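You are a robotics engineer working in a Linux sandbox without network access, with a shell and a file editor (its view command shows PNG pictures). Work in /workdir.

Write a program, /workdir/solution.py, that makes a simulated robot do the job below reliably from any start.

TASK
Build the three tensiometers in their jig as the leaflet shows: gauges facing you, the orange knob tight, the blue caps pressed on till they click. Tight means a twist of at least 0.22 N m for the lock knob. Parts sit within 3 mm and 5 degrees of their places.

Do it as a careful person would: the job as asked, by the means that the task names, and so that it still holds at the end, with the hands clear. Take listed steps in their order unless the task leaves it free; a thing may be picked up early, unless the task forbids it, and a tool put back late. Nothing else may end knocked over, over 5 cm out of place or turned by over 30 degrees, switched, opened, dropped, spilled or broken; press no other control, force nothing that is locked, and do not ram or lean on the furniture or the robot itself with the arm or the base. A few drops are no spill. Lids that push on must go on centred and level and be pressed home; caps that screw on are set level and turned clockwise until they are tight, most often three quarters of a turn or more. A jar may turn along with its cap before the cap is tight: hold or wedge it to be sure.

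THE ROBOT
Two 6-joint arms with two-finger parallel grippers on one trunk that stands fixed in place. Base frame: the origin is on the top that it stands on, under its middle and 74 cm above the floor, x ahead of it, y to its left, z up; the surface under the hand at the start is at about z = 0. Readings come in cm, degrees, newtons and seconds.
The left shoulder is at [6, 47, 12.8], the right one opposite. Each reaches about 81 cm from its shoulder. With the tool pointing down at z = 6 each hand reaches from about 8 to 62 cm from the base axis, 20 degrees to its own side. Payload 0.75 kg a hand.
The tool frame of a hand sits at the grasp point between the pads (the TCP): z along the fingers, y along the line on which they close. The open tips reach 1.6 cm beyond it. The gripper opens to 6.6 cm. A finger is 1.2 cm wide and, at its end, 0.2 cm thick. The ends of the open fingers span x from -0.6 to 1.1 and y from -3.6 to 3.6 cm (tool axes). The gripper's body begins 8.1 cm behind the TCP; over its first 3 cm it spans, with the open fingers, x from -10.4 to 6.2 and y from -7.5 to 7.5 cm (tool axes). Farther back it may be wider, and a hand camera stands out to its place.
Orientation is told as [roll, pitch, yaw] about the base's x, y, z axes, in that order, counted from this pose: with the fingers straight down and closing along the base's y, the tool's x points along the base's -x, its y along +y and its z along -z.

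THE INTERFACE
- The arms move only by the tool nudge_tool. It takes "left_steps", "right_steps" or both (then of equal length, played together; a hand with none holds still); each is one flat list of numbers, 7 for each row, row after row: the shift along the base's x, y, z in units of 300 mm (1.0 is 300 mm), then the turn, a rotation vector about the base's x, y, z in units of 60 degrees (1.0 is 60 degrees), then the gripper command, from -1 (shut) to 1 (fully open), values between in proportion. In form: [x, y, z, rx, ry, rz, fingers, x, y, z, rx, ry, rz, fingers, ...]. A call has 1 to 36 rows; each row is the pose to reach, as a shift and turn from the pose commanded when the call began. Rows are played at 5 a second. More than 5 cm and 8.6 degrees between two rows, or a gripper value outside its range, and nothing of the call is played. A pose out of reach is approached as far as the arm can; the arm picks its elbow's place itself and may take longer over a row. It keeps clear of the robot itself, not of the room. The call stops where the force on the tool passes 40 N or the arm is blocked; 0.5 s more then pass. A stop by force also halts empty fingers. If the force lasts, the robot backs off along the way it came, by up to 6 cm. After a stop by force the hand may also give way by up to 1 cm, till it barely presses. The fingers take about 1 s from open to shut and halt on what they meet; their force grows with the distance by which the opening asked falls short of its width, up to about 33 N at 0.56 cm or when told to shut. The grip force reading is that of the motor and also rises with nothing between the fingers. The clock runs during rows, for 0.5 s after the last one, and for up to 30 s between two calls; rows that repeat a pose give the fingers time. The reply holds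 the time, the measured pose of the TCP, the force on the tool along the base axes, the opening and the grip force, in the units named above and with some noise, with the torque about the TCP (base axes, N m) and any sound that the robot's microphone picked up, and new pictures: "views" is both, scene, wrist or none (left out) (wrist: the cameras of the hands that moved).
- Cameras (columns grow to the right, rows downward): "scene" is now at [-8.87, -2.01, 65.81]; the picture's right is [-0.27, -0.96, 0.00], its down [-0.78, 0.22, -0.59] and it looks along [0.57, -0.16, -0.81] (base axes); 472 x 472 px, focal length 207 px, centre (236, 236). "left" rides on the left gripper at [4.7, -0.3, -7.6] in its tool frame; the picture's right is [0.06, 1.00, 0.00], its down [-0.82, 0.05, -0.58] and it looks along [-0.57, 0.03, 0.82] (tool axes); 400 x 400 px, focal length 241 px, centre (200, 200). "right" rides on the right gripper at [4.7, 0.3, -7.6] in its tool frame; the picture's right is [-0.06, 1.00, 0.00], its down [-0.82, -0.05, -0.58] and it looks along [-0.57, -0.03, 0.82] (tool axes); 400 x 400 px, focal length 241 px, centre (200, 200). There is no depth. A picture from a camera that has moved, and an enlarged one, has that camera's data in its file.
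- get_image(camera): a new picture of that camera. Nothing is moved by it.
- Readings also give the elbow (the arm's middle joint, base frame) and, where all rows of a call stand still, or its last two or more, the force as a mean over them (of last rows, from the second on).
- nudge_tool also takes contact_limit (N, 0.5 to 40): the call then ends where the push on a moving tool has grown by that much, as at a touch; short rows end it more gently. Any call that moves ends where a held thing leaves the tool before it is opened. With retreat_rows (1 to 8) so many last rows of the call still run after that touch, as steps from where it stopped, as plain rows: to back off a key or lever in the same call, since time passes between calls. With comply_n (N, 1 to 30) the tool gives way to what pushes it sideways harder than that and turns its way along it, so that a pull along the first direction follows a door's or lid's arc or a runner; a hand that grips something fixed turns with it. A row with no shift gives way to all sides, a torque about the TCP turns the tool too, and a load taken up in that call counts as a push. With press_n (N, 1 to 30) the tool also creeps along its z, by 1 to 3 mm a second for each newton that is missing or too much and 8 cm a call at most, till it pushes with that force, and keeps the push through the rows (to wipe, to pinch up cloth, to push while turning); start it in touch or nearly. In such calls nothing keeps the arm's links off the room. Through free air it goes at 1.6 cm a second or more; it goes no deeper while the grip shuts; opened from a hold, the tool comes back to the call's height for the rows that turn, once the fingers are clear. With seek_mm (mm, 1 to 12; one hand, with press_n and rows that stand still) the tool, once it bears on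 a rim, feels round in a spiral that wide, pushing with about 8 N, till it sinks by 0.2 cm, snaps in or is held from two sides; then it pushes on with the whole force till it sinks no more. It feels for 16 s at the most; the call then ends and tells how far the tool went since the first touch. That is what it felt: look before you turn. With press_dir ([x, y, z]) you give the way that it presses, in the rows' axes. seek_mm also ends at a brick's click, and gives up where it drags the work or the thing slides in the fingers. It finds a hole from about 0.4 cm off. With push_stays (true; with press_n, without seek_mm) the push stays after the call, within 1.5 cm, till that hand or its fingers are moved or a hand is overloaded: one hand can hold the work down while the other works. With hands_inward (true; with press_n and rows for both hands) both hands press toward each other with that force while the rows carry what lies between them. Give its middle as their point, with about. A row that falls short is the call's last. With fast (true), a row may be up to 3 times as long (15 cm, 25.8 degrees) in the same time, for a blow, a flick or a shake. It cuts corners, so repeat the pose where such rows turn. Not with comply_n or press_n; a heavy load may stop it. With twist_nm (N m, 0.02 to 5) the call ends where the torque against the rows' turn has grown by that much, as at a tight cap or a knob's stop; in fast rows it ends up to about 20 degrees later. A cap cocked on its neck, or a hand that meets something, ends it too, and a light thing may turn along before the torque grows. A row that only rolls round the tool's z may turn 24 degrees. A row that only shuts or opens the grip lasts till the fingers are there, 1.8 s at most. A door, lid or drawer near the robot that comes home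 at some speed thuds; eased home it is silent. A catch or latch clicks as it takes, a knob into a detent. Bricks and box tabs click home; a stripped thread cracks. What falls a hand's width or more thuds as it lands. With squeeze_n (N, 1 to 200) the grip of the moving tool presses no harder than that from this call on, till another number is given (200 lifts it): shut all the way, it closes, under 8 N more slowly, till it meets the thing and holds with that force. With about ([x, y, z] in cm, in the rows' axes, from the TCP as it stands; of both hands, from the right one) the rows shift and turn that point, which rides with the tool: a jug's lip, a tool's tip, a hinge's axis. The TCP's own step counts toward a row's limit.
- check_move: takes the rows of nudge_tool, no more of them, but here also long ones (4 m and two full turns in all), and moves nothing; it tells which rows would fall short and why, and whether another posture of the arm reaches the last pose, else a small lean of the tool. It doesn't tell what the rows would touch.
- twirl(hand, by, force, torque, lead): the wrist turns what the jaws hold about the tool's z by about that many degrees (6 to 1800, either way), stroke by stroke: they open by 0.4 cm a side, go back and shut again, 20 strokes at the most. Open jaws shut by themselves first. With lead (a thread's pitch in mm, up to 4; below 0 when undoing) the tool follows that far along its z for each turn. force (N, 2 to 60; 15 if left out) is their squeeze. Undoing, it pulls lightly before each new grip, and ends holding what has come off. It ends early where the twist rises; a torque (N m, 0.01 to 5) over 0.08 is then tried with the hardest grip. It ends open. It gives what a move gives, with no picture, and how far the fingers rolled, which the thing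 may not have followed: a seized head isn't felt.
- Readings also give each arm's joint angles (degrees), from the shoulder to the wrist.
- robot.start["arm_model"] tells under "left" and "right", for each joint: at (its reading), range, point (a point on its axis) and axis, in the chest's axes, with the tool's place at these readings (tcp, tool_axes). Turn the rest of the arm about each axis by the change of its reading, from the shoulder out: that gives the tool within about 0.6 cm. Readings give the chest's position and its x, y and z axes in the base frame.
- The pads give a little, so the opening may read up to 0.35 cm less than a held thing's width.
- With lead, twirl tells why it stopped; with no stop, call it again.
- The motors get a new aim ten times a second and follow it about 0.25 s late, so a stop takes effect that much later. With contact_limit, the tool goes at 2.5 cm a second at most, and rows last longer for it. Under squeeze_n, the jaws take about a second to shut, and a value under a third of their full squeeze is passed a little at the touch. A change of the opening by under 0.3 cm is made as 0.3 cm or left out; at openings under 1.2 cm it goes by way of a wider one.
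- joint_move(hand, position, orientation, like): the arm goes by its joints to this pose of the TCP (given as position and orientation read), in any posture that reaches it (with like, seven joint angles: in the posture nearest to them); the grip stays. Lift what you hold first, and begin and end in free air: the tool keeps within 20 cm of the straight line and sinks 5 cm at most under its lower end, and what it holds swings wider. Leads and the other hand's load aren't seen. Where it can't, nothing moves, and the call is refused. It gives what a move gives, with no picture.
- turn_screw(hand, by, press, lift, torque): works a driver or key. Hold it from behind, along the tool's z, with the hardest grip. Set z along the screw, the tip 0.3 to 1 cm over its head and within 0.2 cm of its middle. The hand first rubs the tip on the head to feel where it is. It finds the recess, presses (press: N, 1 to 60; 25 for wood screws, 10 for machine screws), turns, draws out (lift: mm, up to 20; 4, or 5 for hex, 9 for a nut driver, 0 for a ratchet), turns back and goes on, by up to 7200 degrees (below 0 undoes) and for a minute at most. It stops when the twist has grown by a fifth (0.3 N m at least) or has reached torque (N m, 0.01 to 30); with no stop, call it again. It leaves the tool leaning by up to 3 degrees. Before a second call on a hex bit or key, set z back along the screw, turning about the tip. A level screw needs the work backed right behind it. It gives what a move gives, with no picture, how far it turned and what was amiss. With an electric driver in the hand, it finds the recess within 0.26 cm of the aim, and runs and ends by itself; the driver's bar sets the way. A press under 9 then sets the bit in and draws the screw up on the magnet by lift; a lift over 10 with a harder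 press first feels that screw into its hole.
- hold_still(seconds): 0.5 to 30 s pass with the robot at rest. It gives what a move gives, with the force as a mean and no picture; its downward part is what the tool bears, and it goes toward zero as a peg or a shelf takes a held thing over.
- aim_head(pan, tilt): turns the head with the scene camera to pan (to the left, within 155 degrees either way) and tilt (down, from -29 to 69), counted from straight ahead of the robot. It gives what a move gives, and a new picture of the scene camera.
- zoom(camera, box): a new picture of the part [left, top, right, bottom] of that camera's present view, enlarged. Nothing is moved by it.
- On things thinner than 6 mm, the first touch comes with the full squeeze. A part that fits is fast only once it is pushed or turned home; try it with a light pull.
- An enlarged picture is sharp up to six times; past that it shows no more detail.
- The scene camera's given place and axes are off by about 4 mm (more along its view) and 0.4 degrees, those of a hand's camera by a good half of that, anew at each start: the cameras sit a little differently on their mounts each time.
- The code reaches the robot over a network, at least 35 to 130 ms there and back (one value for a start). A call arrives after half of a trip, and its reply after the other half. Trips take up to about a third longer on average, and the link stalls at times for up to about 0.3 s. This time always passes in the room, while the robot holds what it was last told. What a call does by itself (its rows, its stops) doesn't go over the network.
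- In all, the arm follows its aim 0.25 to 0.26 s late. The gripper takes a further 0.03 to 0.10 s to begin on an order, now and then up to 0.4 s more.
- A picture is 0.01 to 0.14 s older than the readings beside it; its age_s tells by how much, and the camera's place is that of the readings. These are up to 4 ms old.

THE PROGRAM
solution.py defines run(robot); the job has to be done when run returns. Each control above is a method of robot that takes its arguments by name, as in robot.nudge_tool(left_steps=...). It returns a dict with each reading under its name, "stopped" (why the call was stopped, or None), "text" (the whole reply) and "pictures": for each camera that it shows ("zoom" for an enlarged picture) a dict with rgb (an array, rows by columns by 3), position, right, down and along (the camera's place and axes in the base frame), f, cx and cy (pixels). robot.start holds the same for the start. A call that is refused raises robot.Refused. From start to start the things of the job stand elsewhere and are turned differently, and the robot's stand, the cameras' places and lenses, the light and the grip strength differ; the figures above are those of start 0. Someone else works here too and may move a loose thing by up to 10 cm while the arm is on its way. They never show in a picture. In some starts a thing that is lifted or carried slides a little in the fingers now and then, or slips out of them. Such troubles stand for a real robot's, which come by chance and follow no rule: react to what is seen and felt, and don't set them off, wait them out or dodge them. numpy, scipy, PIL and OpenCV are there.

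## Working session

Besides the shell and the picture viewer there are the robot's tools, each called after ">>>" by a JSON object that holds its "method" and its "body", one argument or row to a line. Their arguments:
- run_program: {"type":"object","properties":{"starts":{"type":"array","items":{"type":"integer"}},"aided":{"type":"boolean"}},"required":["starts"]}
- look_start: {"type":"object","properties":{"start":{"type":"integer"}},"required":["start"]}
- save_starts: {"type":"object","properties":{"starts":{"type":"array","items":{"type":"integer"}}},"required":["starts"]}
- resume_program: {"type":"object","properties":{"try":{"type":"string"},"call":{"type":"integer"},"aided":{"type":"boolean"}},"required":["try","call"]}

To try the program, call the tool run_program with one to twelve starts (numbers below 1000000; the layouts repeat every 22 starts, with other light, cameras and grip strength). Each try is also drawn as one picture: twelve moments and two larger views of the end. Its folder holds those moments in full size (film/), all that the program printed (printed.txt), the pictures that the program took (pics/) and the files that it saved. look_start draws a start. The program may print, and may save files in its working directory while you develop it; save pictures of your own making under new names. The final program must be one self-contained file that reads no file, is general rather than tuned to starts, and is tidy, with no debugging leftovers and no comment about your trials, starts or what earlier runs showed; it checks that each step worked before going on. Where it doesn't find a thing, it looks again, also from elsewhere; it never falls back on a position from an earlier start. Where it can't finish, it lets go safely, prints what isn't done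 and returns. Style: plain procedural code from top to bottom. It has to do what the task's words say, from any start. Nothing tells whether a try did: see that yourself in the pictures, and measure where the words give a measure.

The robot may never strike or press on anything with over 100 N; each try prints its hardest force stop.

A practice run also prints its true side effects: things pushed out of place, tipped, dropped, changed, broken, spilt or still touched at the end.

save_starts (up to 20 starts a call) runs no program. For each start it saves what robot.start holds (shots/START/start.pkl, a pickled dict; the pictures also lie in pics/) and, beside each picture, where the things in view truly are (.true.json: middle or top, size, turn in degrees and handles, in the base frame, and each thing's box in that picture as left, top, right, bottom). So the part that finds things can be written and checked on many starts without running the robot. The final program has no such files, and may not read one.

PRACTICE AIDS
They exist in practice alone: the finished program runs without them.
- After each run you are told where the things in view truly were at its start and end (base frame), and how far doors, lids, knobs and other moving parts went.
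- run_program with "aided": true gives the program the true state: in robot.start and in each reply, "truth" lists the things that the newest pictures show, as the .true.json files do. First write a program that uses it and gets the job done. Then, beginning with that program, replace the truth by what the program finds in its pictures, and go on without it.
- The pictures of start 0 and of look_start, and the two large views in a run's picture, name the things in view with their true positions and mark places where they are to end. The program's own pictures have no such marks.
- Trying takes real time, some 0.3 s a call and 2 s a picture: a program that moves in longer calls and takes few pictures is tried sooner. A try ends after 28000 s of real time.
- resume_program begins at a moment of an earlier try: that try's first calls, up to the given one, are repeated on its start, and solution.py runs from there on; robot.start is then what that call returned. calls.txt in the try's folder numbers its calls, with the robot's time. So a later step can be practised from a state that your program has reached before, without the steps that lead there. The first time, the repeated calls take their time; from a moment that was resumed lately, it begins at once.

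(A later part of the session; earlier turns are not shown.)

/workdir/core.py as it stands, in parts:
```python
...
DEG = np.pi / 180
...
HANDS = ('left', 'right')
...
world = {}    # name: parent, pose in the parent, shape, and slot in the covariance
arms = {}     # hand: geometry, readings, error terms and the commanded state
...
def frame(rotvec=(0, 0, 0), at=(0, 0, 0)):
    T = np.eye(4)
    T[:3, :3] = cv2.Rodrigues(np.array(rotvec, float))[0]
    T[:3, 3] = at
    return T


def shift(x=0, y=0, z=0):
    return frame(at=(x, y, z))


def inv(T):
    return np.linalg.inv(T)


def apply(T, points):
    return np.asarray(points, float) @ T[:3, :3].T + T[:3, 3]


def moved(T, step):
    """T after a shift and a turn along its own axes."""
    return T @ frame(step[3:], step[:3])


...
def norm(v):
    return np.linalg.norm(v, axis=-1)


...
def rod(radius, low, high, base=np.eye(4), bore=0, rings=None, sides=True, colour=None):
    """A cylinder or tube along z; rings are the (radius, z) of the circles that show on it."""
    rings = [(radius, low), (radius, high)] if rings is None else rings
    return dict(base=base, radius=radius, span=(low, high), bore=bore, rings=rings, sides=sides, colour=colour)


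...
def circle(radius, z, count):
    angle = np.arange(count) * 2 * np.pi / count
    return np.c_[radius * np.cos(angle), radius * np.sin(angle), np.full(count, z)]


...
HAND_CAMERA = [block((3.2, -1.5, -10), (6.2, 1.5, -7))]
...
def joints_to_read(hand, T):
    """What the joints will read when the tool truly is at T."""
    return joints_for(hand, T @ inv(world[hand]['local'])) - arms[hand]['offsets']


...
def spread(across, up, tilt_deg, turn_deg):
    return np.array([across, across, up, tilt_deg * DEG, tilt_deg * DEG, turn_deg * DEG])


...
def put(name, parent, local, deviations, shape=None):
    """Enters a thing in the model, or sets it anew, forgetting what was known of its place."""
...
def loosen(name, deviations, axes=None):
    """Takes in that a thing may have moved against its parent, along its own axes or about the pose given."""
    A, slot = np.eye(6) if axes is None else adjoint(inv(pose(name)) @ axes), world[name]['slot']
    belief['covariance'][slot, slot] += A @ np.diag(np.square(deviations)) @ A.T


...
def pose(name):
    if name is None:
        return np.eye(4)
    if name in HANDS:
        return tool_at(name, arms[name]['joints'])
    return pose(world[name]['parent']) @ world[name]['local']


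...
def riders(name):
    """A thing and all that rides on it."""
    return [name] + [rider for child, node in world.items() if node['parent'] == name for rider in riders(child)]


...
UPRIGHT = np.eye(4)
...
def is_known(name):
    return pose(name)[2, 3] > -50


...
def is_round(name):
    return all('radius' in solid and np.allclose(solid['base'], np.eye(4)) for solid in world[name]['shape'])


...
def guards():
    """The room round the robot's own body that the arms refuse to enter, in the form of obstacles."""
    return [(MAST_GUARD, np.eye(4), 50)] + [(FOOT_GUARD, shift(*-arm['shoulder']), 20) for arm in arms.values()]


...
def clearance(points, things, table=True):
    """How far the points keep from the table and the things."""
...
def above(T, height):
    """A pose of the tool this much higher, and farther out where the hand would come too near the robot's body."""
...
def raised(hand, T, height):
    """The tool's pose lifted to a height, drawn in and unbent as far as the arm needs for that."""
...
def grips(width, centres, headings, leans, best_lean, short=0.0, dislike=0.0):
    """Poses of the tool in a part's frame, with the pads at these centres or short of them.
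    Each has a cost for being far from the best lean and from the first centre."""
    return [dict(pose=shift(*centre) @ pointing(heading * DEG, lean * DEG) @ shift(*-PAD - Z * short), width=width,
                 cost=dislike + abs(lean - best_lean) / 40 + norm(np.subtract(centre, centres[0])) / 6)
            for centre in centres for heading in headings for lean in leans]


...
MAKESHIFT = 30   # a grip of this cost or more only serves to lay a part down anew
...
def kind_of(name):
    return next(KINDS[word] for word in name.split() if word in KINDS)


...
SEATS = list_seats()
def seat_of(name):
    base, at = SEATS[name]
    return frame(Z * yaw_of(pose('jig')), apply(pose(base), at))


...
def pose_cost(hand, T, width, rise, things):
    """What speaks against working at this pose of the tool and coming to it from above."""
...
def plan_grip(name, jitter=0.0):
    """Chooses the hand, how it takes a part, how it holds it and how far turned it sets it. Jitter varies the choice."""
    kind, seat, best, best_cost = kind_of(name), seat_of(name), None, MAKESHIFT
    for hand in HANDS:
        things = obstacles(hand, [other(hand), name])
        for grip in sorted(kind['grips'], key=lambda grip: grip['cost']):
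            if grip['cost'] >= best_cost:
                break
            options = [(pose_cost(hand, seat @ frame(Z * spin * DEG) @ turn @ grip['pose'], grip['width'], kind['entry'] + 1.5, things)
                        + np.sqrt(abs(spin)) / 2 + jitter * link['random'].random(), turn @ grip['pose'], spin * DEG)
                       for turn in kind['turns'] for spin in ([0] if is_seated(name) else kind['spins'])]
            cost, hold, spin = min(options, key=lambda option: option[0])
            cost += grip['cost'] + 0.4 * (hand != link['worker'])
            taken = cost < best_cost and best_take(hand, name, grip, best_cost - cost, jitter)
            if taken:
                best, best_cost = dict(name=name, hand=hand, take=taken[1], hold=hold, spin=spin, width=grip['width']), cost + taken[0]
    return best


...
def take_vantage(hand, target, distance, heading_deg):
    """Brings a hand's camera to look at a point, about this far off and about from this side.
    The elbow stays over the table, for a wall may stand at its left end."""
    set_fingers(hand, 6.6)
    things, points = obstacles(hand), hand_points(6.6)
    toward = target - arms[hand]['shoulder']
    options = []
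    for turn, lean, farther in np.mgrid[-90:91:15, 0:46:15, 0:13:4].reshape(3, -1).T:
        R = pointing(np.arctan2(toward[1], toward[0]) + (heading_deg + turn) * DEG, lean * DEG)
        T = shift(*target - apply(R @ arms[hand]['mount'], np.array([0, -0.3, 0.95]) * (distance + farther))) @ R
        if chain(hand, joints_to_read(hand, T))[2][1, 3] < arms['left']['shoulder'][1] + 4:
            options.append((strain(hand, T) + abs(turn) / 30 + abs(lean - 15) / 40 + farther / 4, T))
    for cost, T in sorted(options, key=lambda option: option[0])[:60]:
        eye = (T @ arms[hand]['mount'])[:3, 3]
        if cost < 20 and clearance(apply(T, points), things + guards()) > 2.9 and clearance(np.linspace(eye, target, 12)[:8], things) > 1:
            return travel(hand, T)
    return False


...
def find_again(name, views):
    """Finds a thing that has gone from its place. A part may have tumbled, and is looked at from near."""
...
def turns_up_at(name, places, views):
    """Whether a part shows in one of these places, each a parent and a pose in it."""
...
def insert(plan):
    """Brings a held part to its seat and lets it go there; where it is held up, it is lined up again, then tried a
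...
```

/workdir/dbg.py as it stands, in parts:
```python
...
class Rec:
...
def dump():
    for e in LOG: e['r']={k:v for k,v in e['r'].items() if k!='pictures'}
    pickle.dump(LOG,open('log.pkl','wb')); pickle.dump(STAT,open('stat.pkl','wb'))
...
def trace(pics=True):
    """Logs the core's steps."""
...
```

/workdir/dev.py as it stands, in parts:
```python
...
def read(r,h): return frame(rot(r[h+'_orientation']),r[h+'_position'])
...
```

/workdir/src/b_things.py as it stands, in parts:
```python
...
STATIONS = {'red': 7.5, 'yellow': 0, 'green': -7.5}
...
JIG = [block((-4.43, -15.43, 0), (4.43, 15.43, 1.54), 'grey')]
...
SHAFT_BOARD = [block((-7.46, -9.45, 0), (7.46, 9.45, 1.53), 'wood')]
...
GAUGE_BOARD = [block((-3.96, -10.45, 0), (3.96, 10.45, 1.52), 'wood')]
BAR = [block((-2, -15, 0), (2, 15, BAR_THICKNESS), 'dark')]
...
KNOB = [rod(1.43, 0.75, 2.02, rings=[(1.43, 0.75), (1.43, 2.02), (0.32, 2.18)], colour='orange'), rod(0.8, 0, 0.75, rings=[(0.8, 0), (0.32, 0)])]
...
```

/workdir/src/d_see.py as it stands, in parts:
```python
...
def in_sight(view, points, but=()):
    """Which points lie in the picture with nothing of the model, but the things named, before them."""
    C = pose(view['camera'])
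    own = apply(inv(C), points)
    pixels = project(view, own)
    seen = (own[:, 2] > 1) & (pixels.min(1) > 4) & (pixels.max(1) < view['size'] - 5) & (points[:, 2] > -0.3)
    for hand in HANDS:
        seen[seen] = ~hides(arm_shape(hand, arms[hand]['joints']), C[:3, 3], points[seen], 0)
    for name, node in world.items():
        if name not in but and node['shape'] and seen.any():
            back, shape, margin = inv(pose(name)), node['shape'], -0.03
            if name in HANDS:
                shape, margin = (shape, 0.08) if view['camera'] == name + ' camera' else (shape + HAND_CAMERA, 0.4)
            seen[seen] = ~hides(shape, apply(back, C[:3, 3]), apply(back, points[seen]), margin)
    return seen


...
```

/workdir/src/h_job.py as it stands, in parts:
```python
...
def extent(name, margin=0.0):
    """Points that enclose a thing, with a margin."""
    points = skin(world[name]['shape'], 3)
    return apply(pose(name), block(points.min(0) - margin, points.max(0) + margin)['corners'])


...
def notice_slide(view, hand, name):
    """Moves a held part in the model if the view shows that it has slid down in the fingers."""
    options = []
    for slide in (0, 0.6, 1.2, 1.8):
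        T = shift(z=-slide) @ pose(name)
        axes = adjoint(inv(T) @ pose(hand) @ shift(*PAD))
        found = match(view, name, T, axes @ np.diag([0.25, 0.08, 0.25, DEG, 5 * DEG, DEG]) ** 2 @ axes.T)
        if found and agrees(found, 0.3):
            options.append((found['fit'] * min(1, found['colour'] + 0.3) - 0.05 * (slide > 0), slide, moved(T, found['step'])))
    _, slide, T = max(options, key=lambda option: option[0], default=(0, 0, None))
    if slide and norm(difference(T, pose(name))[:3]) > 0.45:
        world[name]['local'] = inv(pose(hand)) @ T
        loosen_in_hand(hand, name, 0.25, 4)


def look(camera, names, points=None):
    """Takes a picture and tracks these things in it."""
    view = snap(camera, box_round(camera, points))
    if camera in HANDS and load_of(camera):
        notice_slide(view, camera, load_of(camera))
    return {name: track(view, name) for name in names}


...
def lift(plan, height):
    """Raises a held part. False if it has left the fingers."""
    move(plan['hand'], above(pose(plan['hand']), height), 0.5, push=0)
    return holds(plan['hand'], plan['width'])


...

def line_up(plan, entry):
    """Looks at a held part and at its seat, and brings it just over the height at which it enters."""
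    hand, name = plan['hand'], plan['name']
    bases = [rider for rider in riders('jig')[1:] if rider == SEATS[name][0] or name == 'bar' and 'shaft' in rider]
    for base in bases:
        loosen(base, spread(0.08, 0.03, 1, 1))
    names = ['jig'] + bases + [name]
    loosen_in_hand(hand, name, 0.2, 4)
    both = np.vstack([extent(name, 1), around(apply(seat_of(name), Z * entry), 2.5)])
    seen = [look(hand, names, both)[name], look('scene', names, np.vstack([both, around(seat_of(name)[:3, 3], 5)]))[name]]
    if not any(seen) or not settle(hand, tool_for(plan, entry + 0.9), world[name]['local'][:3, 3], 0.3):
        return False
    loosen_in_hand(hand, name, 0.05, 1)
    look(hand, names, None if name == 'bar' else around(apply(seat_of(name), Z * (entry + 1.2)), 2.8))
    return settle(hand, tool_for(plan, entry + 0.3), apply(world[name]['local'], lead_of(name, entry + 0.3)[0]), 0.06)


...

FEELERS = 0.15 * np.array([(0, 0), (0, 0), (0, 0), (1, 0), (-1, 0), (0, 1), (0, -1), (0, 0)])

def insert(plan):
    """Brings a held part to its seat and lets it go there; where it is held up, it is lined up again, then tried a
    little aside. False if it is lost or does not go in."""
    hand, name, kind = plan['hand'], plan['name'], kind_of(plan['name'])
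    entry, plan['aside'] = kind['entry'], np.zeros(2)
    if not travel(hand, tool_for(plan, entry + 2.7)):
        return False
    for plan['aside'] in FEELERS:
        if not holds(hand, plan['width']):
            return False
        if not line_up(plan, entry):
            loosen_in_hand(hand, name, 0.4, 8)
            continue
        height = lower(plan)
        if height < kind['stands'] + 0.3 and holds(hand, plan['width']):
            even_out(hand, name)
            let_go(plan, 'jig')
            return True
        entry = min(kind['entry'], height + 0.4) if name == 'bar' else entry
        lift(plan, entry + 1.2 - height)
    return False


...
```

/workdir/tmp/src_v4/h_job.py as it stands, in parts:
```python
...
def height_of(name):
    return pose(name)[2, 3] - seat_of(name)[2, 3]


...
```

```bash
cd /workdir && cat tmp/t85.py && cat dbg.py && cat lg.sh
```

```text
import sys; sys.path.insert(0,'/workdir')
import pickle, glob, os, numpy as np, dbg, core as c
cp='/workdir/runs/042_start85/cp_knob.pkl'
R=dbg.Replay('042_start85',281); dbg.restore(cp,R)
def show(tag):
    J=c.inv(c.pose('jig'))
    for n in ('red shaft','bar'):
        T=J@c.pose(n); sl=c.world[n]['slot']; print(tag,n,T[:3,3],'top',c.apply(T,(0,0,7.5)),'sd',np.sqrt(np.diag(c.belief['covariance'][sl,sl]))*[1,1,1,57,57,57])
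show('after bar')
R.n=451; c.note(R.L[451]['r'])
c.loosen('red shaft',c.spread(.08,.03,1,1))
c.put('head 0','right',c.inv(c.grips(3.0,[c.Z*3.5],[15],[15],15)[0]['pose']),c.spread(.2,.2,3,3))
v=c.view_of('right',dbg.pic(R.files[452])); [c.track(v,n) for n in ('jig','head 0')]
v=c.view_of('scene',dbg.pic(R.files[453])); c.track(v,'jig'); 
import copy; st=copy.deepcopy((c.world,c.belief,c.arms)); ims=[]
def crop(im):
    u=c.project(v,c.apply(c.inv(c.pose('scene camera'))@c.pose('red shaft'),np.array([0,0,2.5])))*4; u=u.astype(int); return im[u[1]-220:u[1]+220,u[0]-220:u[0]+220]
ims.append(crop(dbg.overlay(v,['red shaft'],4)))
for seed in range(6):
    w,b,a=copy.deepcopy(st); c.world.update(w); c.belief.update(b); c.arms.update(a); c.link['random']=np.random.default_rng(seed)
    m0=c.match
    def match(*a): f=m0(*a); print('  fit %.2f n %d'%(f['fit'],f['count']),f['step']*[1,1,1,57,57,57]); return f
    c.match=match; c.track(v,'red shaft'); c.match=m0
    T=c.inv(c.pose('jig'))@c.pose('red shaft'); print(seed,T[:3,3],'top',c.apply(T,(0,0,7.5)))
    if seed<2: ims.append(crop(dbg.overlay(v,['red shaft'],4)))
dbg.sheet(ims,size=440)
import numpy as np, cv2, pickle, glob
from PIL import Image
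import core as c
np.set_printoptions(precision=2,suppress=True,linewidth=170)
def overlay(view,names=None,scale=2,gamma=.8):
    im=cv2.resize((255*(view['smooth'].clip(0,255)/255.)**gamma).astype('u1'),None,fx=scale,fy=scale,interpolation=cv2.INTER_CUBIC)
    for n in (names if names is not None else [n for n,x in c.world.items() if x['shape']]):
        T=c.pose(n); P,D=c.visible_edges(view,n,T)
        for u in c.project(view,c.apply(c.inv(c.pose(view['camera']))@T,P)):
            cv2.circle(im,tuple(np.round(((u+.5)*scale-.5)*16).astype(int).tolist()),12,(255,0,255),-1,cv2.LINE_AA,4)
    return im
def sheet(ims,out='/workdir/tmp/a.png',cols=3,size=560):
    ims=[cv2.resize(i,(size,size),interpolation=cv2.INTER_AREA) for i in ims]
    while len(ims)%cols: ims.append(0*ims[0])
    Image.fromarray(np.vstack([np.hstack(ims[i:i+cols]) for i in range(0,len(ims),cols)])).save(out)
class Fake:
    def __init__(s,st): s.start=st
LOG=[]; CNT=[0]; LIMIT=[1200]
class Enough(Exception): pass
class Rec:
    def __init__(s,robot):
        s.robot=robot; s.start=robot.start; s.Refused=robot.Refused; LOG.append(dict(call='start',args={},r=robot.start,n=0))
    def __getattr__(s,name):
        def f(**kw):
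            if CNT[0]>LIMIT[0]: raise Enough()
            pre={h:(a['joints'].copy(),a.get('aim',a['joints']).copy()) for h,a in c.arms.items()}
            r=getattr(s.robot,name)(**kw); CNT[0]+=1
            LOG.append(dict(call=name,args=kw,r={k:v for k,v in r.items() if k!='pictures'},n=CNT[0],pre=pre))
            if r.get('stopped'): say('STOPPED',r['stopped'])
            for line in r['text'].split('\n'):
                if not line.startswith(('stops so far','t:','left_','right_','chest','head pan','left joints','right joints')) and name!='zoom' and line.strip(): say('  text:',line[:300])
            return r
        return f
OUT=[]
def say(*a):
    line='%d '%CNT[0]+' '.join('%.2f'%x if isinstance(x,float) else str(x) for x in a); OUT.append(line)
    open('log.txt','a').write(line+'\n')
def dump():
    for e in LOG: e['r']={k:v for k,v in e['r'].items() if k!='pictures'}
    pickle.dump(LOG,open('log.pkl','wb')); pickle.dump(STAT,open('stat.pkl','wb'))
LAST={}
def hook(save=True):
    m0,t0,s0=c.match,c.track,c.snap
    def match(view,name,T,cov): LAST[name]=f=m0(view,name,T,cov); return f
    def track(view,name,within=None):
        r=t0(view,name,within); f=LAST[name]
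        if f: say('   track',view['camera'],name,r,'n',f['count'],'fit %.2f col %.2f'%(f['fit'],f['colour']),'step',f['step']*[1,1,1,57.3,57.3,57.3])
        return r
    c.match,c.track=match,track
def shot(view,tag='',names=None):
    cv2.imwrite('ov_%04d_%s.jpg'%(CNT[0],tag.replace(' ','_')),overlay(view,names)[...,::-1])
def d6(A,B): return c.difference(A,B)*[1,1,1,57.3,57.3,57.3]
def truth(name):
    key={'tip':'porous','shaft':'tensiometer shaft','bar':'steady','knob':'knob','head':'gauge head','cap':'filler'}
    k=[v for w,v in key.items() if w in name.split()]
    if 'board' in name: k=[name]
    ts=[x for x in (LOG[-1]['r'].get('truth') or []) if k and k[0] in x['name']]
    if not ts: return ''
    h={'porous':3.25,'steady':.6,'knob':1.1,'gauge head':2.71,'filler':.9}.get(k[0]) or c.SHAFT_LENGTH.get(name.split()[0],3)/2
    m=c.apply(c.pose(name),(0,0,h)); t=min(ts,key=lambda x:c.norm(np.array(x['centre'])-m))
    return 'truth-est %s tilt %s/%.1f yaw %s/%.1f'%(np.array(t['centre'])-m,t.get('tilt'),c.tilt_of(c.pose(name))*57.3,t.get('yaw'),c.yaw_of(c.pose(name))*57.3)
def trace(pics=True):
    """Logs the core's steps."""
    def wrap(n,after):
        f0=getattr(c,n)
        def f(*a,**k): r=f0(*a,**k); after(r,*a,**k); return r
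        setattr(c,n,f)
    m0=c.match
    def match(view,name,T,cov): LAST[name]=f=m0(view,name,T,cov); return f
    c.match=match; VIEW=[None]
    def snapped(v,*a,**k): VIEW[0]=v
    wrap('snap',snapped)
    def looked(r,camera,names,points=None):
        say('look',camera,' | '.join('%s %s%s'%(n,{True:'+',False:'NO',None:'?'}[r[n]],' %.2f,%.2f d%.2f'%(LAST[n]['fit'],LAST[n]['colour'],c.norm(LAST[n]['step'][:3])) if LAST.get(n) else '') for n in names if r[n] is not None or len(names)<4),truth(names[-1]) if len(names)<9 else '')
        if pics: shot(VIEW[0],camera)
    wrap('look',looked)
    def went(r,hand,goal,pace=0,push=None,**k):
        L=c.load_of(hand); R=c.link['reply']
        p=c.world[L]['local'][:3,3] if L else c.PAD
        say('  move',hand[0],'' if r else 'FAILED','miss',c.apply(c.pose(hand),p)-c.apply(goal,p),'%.1fdeg'%(c.norm(d6(c.pose(hand),goal)[3:])),'push',push if push is None else float(push),'F',R[hand+'_contact_force'],'h %.2f'%c.height_of(L) if L in c.SEATS else '','gap',R[hand+'_finger_gap'])
    wrap('move',went)
    wrap('travel',lambda r,hand,goal: say('travel',hand,r,'t',c.link['reply']['t'],'q',(c.arms[hand]['joints']*57.3).round(0),'miss',d6(c.pose(hand),goal)[:3]))
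    wrap('set_fingers',lambda r,hand,o: say('fingers',hand,o,c.link['reply'][hand+'_finger_gap'],c.link['reply'][hand+'_grip_force']))
    def planned(r,name,*a,**k):
        if not r: return say('PLAN',name,'none')
        g=lambda T:'(head %.0f lean %.0f z %.1f)'%(np.arctan2(-T[1,0],-T[0,0])*57.3,90-np.arcsin(np.clip(-T[2,2],-1,1))*57.3,T[2,3])
        say('PLAN',name,r['hand'],'at',c.pose(name)[:3,3],'tilt %.0f'%(c.tilt_of(c.pose(name))*57.3),g(c.pose(name)@r['take']),'RELAY %s %s'%(r['place'][:3,3],g(r['place']@r['hold'])) if 'place' in r else g(c.seat_of(name)@r['hold']),'spin %.0f'%(r.get('spin',0)*57.3),'w',r['width'])
    wrap('plan_for',planned)
    nm=lambda a:[x['name'] if isinstance(x,dict) and 'name' in x else x for x in a if isinstance(x,str) or isinstance(x,dict) and 'name' in x]
    for n in ('take','lift','line_up','lower','insert','check','locate','tighten','straighten','press_home','turn_over','lay_down','find_again','turns_up_at','take_vantage'):
        wrap(n,lambda r,*a,n=n,**k: say(n.upper(),nm(a),r))
    wrap('sightings',lambda r,view,name,poses,t: r and say('SIGHT',view['camera'],name,len(poses),*['%.2f %s t%.0f y%.0f;'%(sc,T[:3,3].round(1),c.tilt_of(T)*57.3,c.yaw_of(T)*57.3) for sc,T,_ in sorted(r,key=lambda o:-o[0])[:3]]))
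    wrap('adopt',lambda r,name,*a,**k: say('ADOPT',name,r,*((c.pose(name)[:3,3],'tilt %.0f yaw %.0f'%(c.tilt_of(c.pose(name))*57.3,c.yaw_of(c.pose(name))*57.3),'fit %.2f col %.2f'%(LAST[name]['fit'],LAST[name]['colour'])) if r else ())))
    s0=c.sightings
    def sightings(view,name,poses,t):
        if t>1 and len(poses): pickle.dump((c.world,c.arms,c.belief,name,poses,{k:v for k,v in view.items() if k!='features'}|{'maps':{}}),open('si_%04d_%d.pkl'%(CNT[0],len(OUT)),'wb'))
        return s0(view,name,poses,t)
    c.sightings=sightings
    f0=c.fit
    def fit(name):
        checkpoint(name); r=f0(name); say('FIT',name,r,d6(c.pose(name),c.seat_of(name)),'t',c.link['reply']['t']); return r
    c.fit=fit
    t0=c.track
    def track(view,name,*a,**k):
        r=t0(view,name,*a,**k); f=LAST.get(name)
        if f and name not in c.HANDS:
            P,_=c.colour_probes(view,name,c.pose(name))
            if len(P)>3:
                F=c.sample(c.colour_features(view),c.project(view,c.apply(c.inv(c.pose(view['camera']))@c.pose(name),P)))-c.belief['mat'][view['camera']]
                STAT.append((CNT[0],view['camera'],name,r,f['fit'],f['colour'],f['count'],c.world[name]['parent'],F[::1+len(F)//40]))
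        return r
    c.track=track
STAT=[]
def checkpoint(tag):
    say('CHECKPOINT',tag,CNT[0]); pickle.dump((c.world,c.arms,c.belief,{k:([{k:v for k,v in x.items() if k not in('features','light')}|{'maps':{}} for x in v] if k=='first survey' else v) for k,v in c.link.items() if k not in('robot','reply')},CNT[0]),open('cp_%s.pkl'%tag.replace(' ','_'),'wb'))
def restore(path,robot):
    w,a,b,l,n=pickle.load(open(path,'rb'))
    for t,s in ((c.world,w),(c.arms,a),(c.belief,b),(c.link,l)): t.clear(); t.update(s)
    for name,node in c.world.items():
        k={'jig':'JIG','shaft board':'SHAFT_BOARD','gauge board':'GAUGE_BOARD','bar':'BAR','knob':'KNOB'}.get(name) or {'tip':'TIP','head':'HEAD','cap':'CAP'}.get(name.split()[0])
        if k: node['shape']=getattr(c,k)
    for v in c.link.get('first survey',[]): v.pop('features',None)
    c.link.update(robot=robot,reply=robot.start); CNT[0]=n
def pic(path):
    import json
    d=json.load(open(path[:-4]+'.json')); d['rgb']=np.array(Image.open(path).convert('RGB')); return d
def go_on(first,last=None):
    names=list(c.SEATS); names=names[names.index(first):names.index(last or first)+1]
    for name in names:
        if not any(c.fit(name) and c.finish(name) for _ in range(2)): say('GAVE UP',name); break
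    for h in c.HANDS: c.park(h)
def dropper(which,seed):
    """Practice only: lets these parts fall once, part of the way to their seats."""
    t0=c.travel; rng=np.random.default_rng(seed); which=list(which)
    def travel(hand,goal):
        L=c.load_of(hand)
        if L in which:
            which.remove(L); f0=c.follow; frac=rng.uniform(.15,.85)
            c.follow=lambda hand,path,*a,**k: f0(hand,path[:max(1,int(len(path)*frac))],*a,**k)
            t0(hand,goal); c.follow=f0; say('DROP',L,frac,c.pose(L)[:3,3])
            w=c.arms[hand]['opening']; c.set_fingers(hand,w+1.2); c.set_fingers(hand,0); return False
        return t0(hand,goal)
    c.travel=travel

def resume(robot,run,cp,call=None,lost=()):
    restore('/workdir/runs/%s/cp_%s.pkl'%(run,cp.replace(' ','_')),Rec(robot))
    if call is not None:
        CNT[0]=call; c.note(robot.start)
        for h,a in c.arms.items(): a['aim']=c.command_for(h,a['joints']); a['grip']=float(np.clip(a['opening']/3.3-1,-1,1))
        for n in lost: c.lose(n)

class Replay:
    """Offline stand-in that gives back the logged replies of a run from call n on."""
    class Refused(Exception): pass
    def __init__(s,run,n):
        s.L=pickle.load(open('/workdir/runs/%s/log.pkl'%run,'rb')); s.n=n
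        files=sorted(glob.glob('/workdir/runs/%s/pics/*_zoom.png'%run),key=lambda f:int(f.split('/')[-1].split('_')[0]))
        s.files=dict(zip([e['n'] for e in s.L if e['call']=='zoom'],files)); s.start=s.L[n]['r']
    def __getattr__(s,name):
        def f(**kw):
            if name=='check_move' and s.L[s.n+1]['call']!=name: return dict(text='')
            while s.L[s.n+1]['call']!=name and (name=='zoom' or s.L[s.n+1]['call']=='check_move'):
                s.n+=1
                if s.L[s.n]['call']=='nudge_tool': c.note(s.L[s.n]['r'])
            if s.L[s.n+1]['call']!=name: return [e['r'] for e in s.L[:s.n+1] if e['call']==name][-1]
            s.n+=1; e=s.L[s.n]
            r=dict(e['r'])
            if name=='zoom': r['pictures']={'zoom':pic(s.files[s.n])}
            return r
        return f
def slider(which):
    """Practice only: grips these parts higher than the model thinks, once, as if they had slid."""
    t0,s0=c.take,c.settle; which=dict(which)
    def take(plan):
        def settle(hand,goal,*a):
            up=which.pop(plan['name'],0)
            if up: say('SLIDE',plan['name'],up)
            return s0(hand,c.shift(z=up)@goal,*a)
        c.settle=settle
        try: return t0(plan)
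        finally: c.settle=s0
    c.take=take
    n0=c.notice_slide
    def notice_slide(view,hand,name):
        T=c.pose(name); n0(view,hand,name)
        if not np.allclose(T,c.pose(name)): say('NOTICED',name,d6(c.pose(name),T))
    c.notice_slide=notice_slide
#!/bin/bash
# lg.sh run from to [width]
awk -v a=$2 -v b=$3 '$1>=a && $1<=b' /workdir/runs/$1/log.txt | cut -c1-${4:-190}
```

```bash
cd /workdir && python3 - <<'E'
import re
def sub(f,a,b):
    s=open(f).read(); assert s.count(a)==1,(f,a,s.count(a)); open(f,'w').write(s.replace(a,b))
sub('src/d_see.py',"""(shape + HAND_CAMERA, 0.4)
""","""(shape + HAND_CAMERA, 0.4)
            elif node['parent'] in HANDS:
                margin = 5 * norm(apply(back, C[:3, 3])) / view['f']
""")
h='src/h_job.py'
sub(h,"""    options = []
    for slide in (0, 0.6, 1.2, 1.8):""","""    options = [(0, pose(name))]
    for slide in (0, 0.6, 1.2, 1.8):""")
sub(h,"""- 0.05 * (slide > 0), slide, moved(T, found['step'])))
    _, slide, T = max(options, key=lambda option: option[0], default=(0, 0, None))
    if slide and norm(""","""- 0.05 * (slide > 0), moved(T, found['step'])))
    _, T = max(options, key=lambda option: option[0])
    if norm(""")
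sub(h,'''def line_up(plan, entry):
    """Looks at a held part and at its seat, and brings it just over the height at which it enters."""
    hand, name = plan['hand'], plan['name']
    bases = [rider for rider in riders('jig')[1:] if rider == SEATS[name][0] or name == 'bar' and 'shaft' in rider]
    for base in bases:
        loosen(base, spread(0.08, 0.03, 1, 1))
    names = ['jig'] + bases + [name]
''','''def bases_of(name):
    """The parts in the jig that a part goes on or over."""
    return [rider for rider in riders('jig')[1:] if rider == SEATS[name][0] or name == 'bar' and 'shaft' in rider]


def loosen_bases(name):
    """Takes in that what a part goes on may have shifted in its play, though not in height."""
    for base in bases_of(name):
        put(base, 'jig', shift(z=-height_of(base)) @ world[base]['local'], spread(0.1, 0.01, 1, 1.5))


def line_up(plan, entry):
    """Looks at a held part and at its seat, and brings it just over the height at which it enters."""
    hand, name = plan['hand'], plan['name']
    names = ['jig'] + bases_of(name) + [name]
''')
sub(h,"FEELERS = 0.15 * np.array([(0, 0), (0, 0), (0, 0), (1, 0), (-1, 0), (0, 1), (0, -1), (0, 0)])",
"FEELERS = np.vstack([np.zeros((3, 3)), circle(0.2, 0, 6), circle(0.35, 0, 8)])[:, :2]")
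sub(h,"""    entry, plan['aside'] = kind['entry'], np.zeros(2)
    if not travel""","""    entry, plan['aside'] = kind['entry'], np.zeros(2)
    if bases_of(name):
        loosen_bases(name)
        look('scene', ['jig'] + bases_of(name), np.vstack([extent(base, 4) for base in bases_of(name)]))
    if not travel""")
sub(h,"""        lift(plan, entry + 1.2 - height)
""","""        lift(plan, entry + 1.2 - height)
        loosen_bases(name)
""")
E
python3 build.py && OMP_NUM_THREADS=1 python3 tmp/t85.py 2>&1 | tail -20
```

```text
after bar red shaft [0.  7.5 6.6] top [-0.   7.5 14.1] sd [0.08 0.08 0.04 0.7  0.7  0.  ]
after bar bar [ 0.11  0.08 10.45] top [ 0.1   0.08 17.95] sd [0.02 0.02 0.03 0.18 0.43 0.12]
  fit 0.82 n 22 [ 0.06 -0.01  0.02 -0.03  0.03 -0.03]
0 [0.07 7.5  6.61] top [ 0.07  7.5  14.11]
  fit 0.87 n 23 [ 0.07 -0.    0.02  0.08  0.04  0.  ]
1 [0.07 7.5  6.61] top [ 0.07  7.48 14.11]
  fit 0.91 n 21 [ 0.07 -0.01  0.02  0.03  0.04 -0.  ]
2 [0.07 7.5  6.61] top [ 0.07  7.49 14.11]
  fit 0.88 n 17 [ 0.06 -0.    0.02  0.02  0.04 -0.01]
3 [0.07 7.5  6.61] top [ 0.07  7.49 14.11]
  fit 0.87 n 16 [ 0.06 -0.01  0.01  0.01  0.03  0.01]
4 [0.07 7.49 6.61] top [ 0.07  7.49 14.11]
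  fit 0.89 n 16 [ 0.06 -0.    0.01  0.03  0.04 -0.01]
5 [0.07 7.5  6.61] top [ 0.07  7.49 14.11]
```

```bash
cd /workdir && cat tmp/dead.py; python3 tmp/dead.py; awk 'length>130' core.py | wc -l; awk 'length>120' core.py | wc -l; awk 'length>130 {print FILENAME": "FNR": "length}' src/*.py; python3 -m pyflakes core.py 2>&1 | head
```

```text
import sys; sys.path.insert(0,'/workdir')
from vis import *
import pickle
from dev import rot
L=pickle.load(open(sys.argv[1]+'/log.pkl','rb'))
st=L[0]['r']; np.set_printoptions(precision=2,suppress=True,linewidth=180)
J6=[0,1,3,4,5,6]
def chain(m,q):
    T=frame(p=st['chest position']); A=[];P=[]
    for i,k in enumerate(J6):
        a=np.array(m['axis'][k]); a/=np.linalg.norm(a); p=np.array(m['point'][k])
        A.append(T[:3,:3]@a); P.append(apply(T,p))
        R=turn(a*np.radians(q[i]-m['at'][k])); T=T@frame(R,p-R@p)
    U,_,Vt=np.linalg.svd(np.array(m['tool_axes']).T)
    return T@frame(U@Vt,m['tcp']),np.array(A),np.array(P)
def ik(m,T,q):
    q=np.array(q,float)
    for _ in range(10):
        F,A,P=chain(m,q); J=np.r_[np.cross(A,F[:3,3]-P).T,A.T]; q+=np.degrees(np.linalg.solve(J,gap(T,F)))
    return q
for h in('right','left'):
    m=st['arm_model'][h]; cmd=frame(rot(st[h+'_orientation']),st[h+'_position']); qp=np.array(st[h+'_joint angles'])[J6]
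    for l in L[1:]:
        if h+'_steps' in l['args']:
            row=np.array(l['args'][h+'_steps'][-7:]); cmd=nudged(cmd,np.r_[row[:3]*30,np.radians(row[3:6]*60)]); r=l['r']
            q=np.array(r[h+'_joint angles'])[J6]; T=frame(rot(r[h+'_orientation']),r[h+'_position']); q=ik(m,T,q)
            qc=ik(m,cmd,q); F,A,P=chain(m,q); J=np.r_[np.cross(A,F[:3,3]-P).T/100,A.T]
            tau=J.T@np.r_[r[h+'_contact_force'],r[h+'_wrist_torque']]
            print(h[0],l['n'],'moved',q-qp,'cmd-q',qc-q,'tau',tau,'SHORT' if 'out of reach' in r['text'] else ''); qp=q
12
38
src/b_things.py: 30: 145
src/b_things.py: 41: 137
src/b_things.py: 42: 138
src/e_find.py: 70: 132
src/f_move.py: 188: 136
src/g_plan.py: 41: 131
src/g_plan.py: 65: 133
src/g_plan.py: 141: 135
src/g_plan.py: 148: 135
src/h_job.py: 70: 138
src/h_job.py: 133: 131
src/h_job.py: 466: 152
python3.13: No module named pyflakesTraceback (most recent call last):
  File "/workdir/tmp/dead.py", line 5, in <module>
    L=pickle.load(open(sys.argv[1]+'/log.pkl','rb'))
                       ~~~~~~~~^^^
IndexError: list index out of range
```

```bash
cd /workdir && cat > tmp/unused.py <<'E'
import ast,collections
src=open('/workdir/core.py').read(); t=ast.parse(src)
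loads=collections.Counter(n.id for n in ast.walk(t) if isinstance(n,ast.Name) and isinstance(n.ctx,ast.Load))
for n in t.body:
    names=[n.name] if isinstance(n,ast.FunctionDef) else [x.id for x in ast.walk(n) if isinstance(x,ast.Name) and isinstance(x.ctx,ast.Store)] if isinstance(n,ast.Assign) else []
    for x in names:
        if not loads[x]: print('unused',x)
    if isinstance(n,ast.FunctionDef):
        st={x.id for x in ast.walk(n) if isinstance(x,ast.Name) and isinstance(x.ctx,ast.Store)}|{a.arg for a in n.args.args}
        ld={x.id for x in ast.walk(n) if isinstance(x,ast.Name) and isinstance(x.ctx,ast.Load)}
        if st-ld-{'_'}: print('local',n.name,st-ld-{'_'})
E
python3 tmp/unused.py; awk 'length>125 {print FILENAME":"FNR": "$0}' src/*.py
```

```text
unused run
src/b_things.py:14: JIG += [rod(1.9, 1.54, 4.57, shift(y=y), 1.35, [(1.9, 1.54), (1.9, 4.57), (1.35, 4.57), (1.15, 4.37)]) for y in STATIONS.values()]
src/b_things.py:30: KNOB = [rod(1.43, 0.75, 2.02, rings=[(1.43, 0.75), (1.43, 2.02), (0.32, 2.18)], colour='orange'), rod(0.8, 0, 0.75, rings=[(0.8, 0), (0.32, 0)])]
src/b_things.py:41:     blade = [(0.86, 0.0, 1.72), (-0.17, 0.0, 1.69), (-2.74, 0.715, -5.36), (2.08, 0.47, -3.98), (1.79, 2.746, -3.57), (-2.4, 2.6, -5.36)]
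src/b_things.py:42:     root = [(x, y, z) for y in (0.55, 2.7) for x, z in ((2.08, -3.98), (2.7, -4.6), (2.8, -5.4), (2.2, -8.1), (-2.0, -8.1), (-2.7, -5.5))]
src/e_find.py:70:     yaws = [0] if is_round(name) and abs(rest[2, 2]) > 0.99 else range(-60, 91, 30) if name in ('jig', 'bar') else range(0, 360, 30)
src/e_find.py:155:     for name, shape in (('jig', JIG), ('shaft board', SHAFT_BOARD), ('gauge board', GAUGE_BOARD), ('bar', BAR), ('knob', KNOB)):
src/f_move.py:76:     rows = max(norm(steps[:, :3]).max() / 3.2, norm(steps[:, 3:]).max() / (6.5 * DEG), np.abs(fine[1] - start).max() / (9 * DEG))
src/f_move.py:188:     way = [joints_to_read(hand, stop) for stop in (raised(hand, above(T, 3), 22), above(T, 3), shift(*0.3 * inward / norm(inward)) @ T)]
src/g_plan.py:31:     **{colour: dict(DEFAULTS, entry=1.5, push=8, grips=round_grips(2.2, heights, (15, 30, 45, 57, 68), 35, (length / 2, 1.5)))
src/g_plan.py:33:     'bar': dict(DEFAULTS, entry=7.6, lift=2.0, push=8, turns=ALL_ROUND[::12], skews=(0, -4, 4, -8, 8), rests=[UPRIGHT], falls=[],
src/g_plan.py:39:                  grips=round_grips(2.9, [1.6], range(-30, 46, 15), 15, [1.4]) + grips(2.9, [Z * 1.3], [0], [-22], 15, 0.4, 2)),
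src/g_plan.py:41:                  rests=[frame(X * np.pi / 2), frame(-X * np.pi / 2), frame(-Y * np.pi / 2)], falls=[UPRIGHT, frame(Y * np.pi / 2)],
src/g_plan.py:65:     seats.update({f'head {index}': (f'{colour} shaft', (0, 0, SHAFT_LENGTH[colour] - 1.6)) for index, colour in enumerate(STATIONS)})
src/g_plan.py:141:             options = [(pose_cost(hand, seat @ frame(Z * spin * DEG) @ turn @ grip['pose'], grip['width'], kind['entry'] + 1.5, things)
src/g_plan.py:148:                 best, best_cost = dict(name=name, hand=hand, take=taken[1], hold=hold, spin=spin, width=grip['width']), cost + taken[0]
src/g_plan.py:183:     options = [(taken[0] + grip['cost'] % MAKESHIFT, taken[1], hand, grip) for hand in HANDS for grip in kind_of(name)['grips']
src/h_job.py:70:         if cost < 20 and clearance(apply(T, points), things + guards()) > 2.9 and clearance(np.linspace(eye, target, 12)[:8], things) > 1:
src/h_job.py:133:     return is_known(name) or find_again(name, changes) or 'home' in world[name] and turns_up_at(name, [world[name]['home']], views)
src/h_job.py:246:     return shift(*(target - apply(goal, point))[:2].clip(-0.5, 0.5) + plan['aside']) @ goal @ inv(world[plan['name']]['local'])
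src/h_job.py:407:     """Turns the knob in quarter turns that keep the fingers off the green shaft, till two grips in a row meet the full twist."""
src/h_job.py:466:     options = [shift(*apply(pose(name), Z * 1.8)) @ pointing(heading * DEG, lean * DEG) @ tips for heading in range(0, 360, 30) for lean in (0, 10, 20)]
```

```bash
cd /workdir && python3 - <<'E'
def sub(f,a,b):
    f='src/'+f; s=open(f).read(); assert s.count(a)==1,(f,a,s.count(a)); open(f,'w').write(s.replace(a,b))
sub('b_things.py',"(1.15, 4.37)]) for y in STATIONS.values()]","(1.15, 4.37)])\n        for y in STATIONS.values()]")
sub('b_things.py',"colour='orange'), rod(0.8,","colour='orange'),\n        rod(0.8,")
sub('b_things.py',"(-2.74, 0.715, -5.36), (2.08, 0.47","(-2.74, 0.715, -5.36),\n             (2.08, 0.47")
sub('b_things.py',"for y in (0.55, 2.7) for x, z in","for y in (0.55, 2.7)\n            for x, z in")
sub('e_find.py',"""    yaws = [0] if is_round(name) and abs(rest[2, 2]) > 0.99 else range(-60, 91, 30) if name in ('jig', 'bar') else range(0, 360, 30)
""","""    yaws = range(-60, 91, 30) if name in ('jig', 'bar') else range(0, 360, 30)
    if is_round(name) and abs(rest[2, 2]) > 0.99:
        yaws = [0]
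""")
sub('e_find.py',"""    for name, shape in (('jig', JIG), ('shaft board', SHAFT_BOARD), ('gauge board', GAUGE_BOARD), ('bar', BAR), ('knob', KNOB)):
""","""    shapes = {'jig': JIG, 'shaft board': SHAFT_BOARD, 'gauge board': GAUGE_BOARD, 'bar': BAR, 'knob': KNOB}
    for name, shape in shapes.items():
""")
sub('f_move.py',"/ (6.5 * DEG), np.abs(fine","/ (6.5 * DEG),\n               np.abs(fine")
sub('f_move.py',"""    way = [joints_to_read(hand, stop) for stop in (raised(hand, above(T, 3), 22), above(T, 3), shift(*0.3 * inward / norm(inward)) @ T)]
""","""    stops = raised(hand, above(T, 3), 22), above(T, 3), shift(*0.3 * inward / norm(inward)) @ T
    way = [joints_to_read(hand, stop) for stop in stops]
""")
sub('g_plan.py',"entry=1.5, push=8, grips=round","entry=1.5, push=8,\n                    grips=round")
sub('g_plan.py',"""skews=(0, -4, 4, -8, 8), rests=[UPRIGHT], falls=[],
""","""skews=(0, -4, 4, -8, 8),
                rests=[UPRIGHT], falls=[],
""")
sub('g_plan.py',"15, [1.4]) + grips(2.9","15, [1.4])\n                 + grips(2.9")
sub('g_plan.py',"frame(-Y * np.pi / 2)], falls=","frame(-Y * np.pi / 2)],\n                 falls=")
sub('g_plan.py',"- 1.6)) for index, colour in enumerate(STATIONS)})","- 1.6))\n                  for index, colour in enumerate(STATIONS)})")
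sub('g_plan.py',"""            options = [(pose_cost(hand, seat @ frame(Z * spin * DEG) @ turn @ grip['pose'], grip['width'], kind['entry'] + 1.5, things)
""","""            options = [(pose_cost(hand, seat @ frame(Z * spin * DEG) @ turn @ grip['pose'], grip['width'], rise, things)
""")
sub('g_plan.py',"""    kind, seat, best, best_cost = kind_of(name), seat_of(name), None, MAKESHIFT
""","""    kind, seat, best, best_cost = kind_of(name), seat_of(name), None, MAKESHIFT
    rise = kind['entry'] + 1.5
""")
sub('g_plan.py',"""                best, best_cost = dict(name=name, hand=hand, take=taken[1], hold=hold, spin=spin, width=grip['width']), cost + taken[0]
""","""                best = dict(name=name, hand=hand, take=taken[1], hold=hold, spin=spin, width=grip['width'])
                best_cost = cost + taken[0]
""")
sub('g_plan.py',"""taken[1], hand, grip) for hand in HANDS for grip in kind_of(name)['grips']
""","""taken[1], hand, grip)
               for hand in HANDS for grip in kind_of(name)['grips']
""")
sub('h_job.py',"""        eye = (T @ arms[hand]['mount'])[:3, 3]
        if cost < 20 and clearance(apply(T, points), things + guards()) > 2.9 and clearance(np.linspace(eye, target, 12)[:8], things) > 1:
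""","""        sight = np.linspace((T @ arms[hand]['mount'])[:3, 3], target, 12)[:8]
        if cost < 20 and clearance(apply(T, points), things + guards()) > 2.9 and clearance(sight, things) > 1:
""")
sub('h_job.py',"""    return is_known(name) or find_again(name, changes) or 'home' in world[name] and turns_up_at(name, [world[name]['home']], views)
""","""    if is_known(name) or find_again(name, changes):
        return True
    return 'home' in world[name] and turns_up_at(name, [world[name]['home']], views)
""")
sub('h_job.py',"""    return shift(*(target - apply(goal, point))[:2].clip(-0.5, 0.5) + plan['aside']) @ goal @ inv(world[plan['name']]['local'])
""","""    aside = (target - apply(goal, point))[:2].clip(-0.5, 0.5) + plan['aside']
    return shift(*aside) @ goal @ inv(world[plan['name']]['local'])
""")
sub('h_job.py','''    """Turns the knob in quarter turns that keep the fingers off the green shaft, till two grips in a row meet the full twist."""
''','''    """Turns the knob in quarter turns that keep the fingers off the green shaft, till two grips in a row
    meet the full twist."""
''')
sub('h_job.py',"@ tips for heading in","@ tips\n               for heading in")
E
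python3 build.py; python3 tmp/unused.py; awk 'length>125' core.py | wc -l
cat > solution.py <<'E'
import sys; sys.path.insert(0, '/workdir')
import dbg, core as c
dbg.trace(); dbg.LIMIT[0]=2000
def run(robot):
    try:
        c.run(dbg.Rec(robot))
    except dbg.Enough:
        print('call limit')
    finally:
        dbg.dump()
E
cp solution.py tmp/sol_full.py; cp core.py tmp/core_043.py; OMP_NUM_THREADS=1 timeout 500 python3 tmp/harness.py 0 2>&1 | tail -8; df -h /workdir | tail -1
```

```text
unused run
0
0 48s green shaft r 90/68>150/68 h9 s0 (4,1)
/dev/vda        252G   11G   71G  14% /
```

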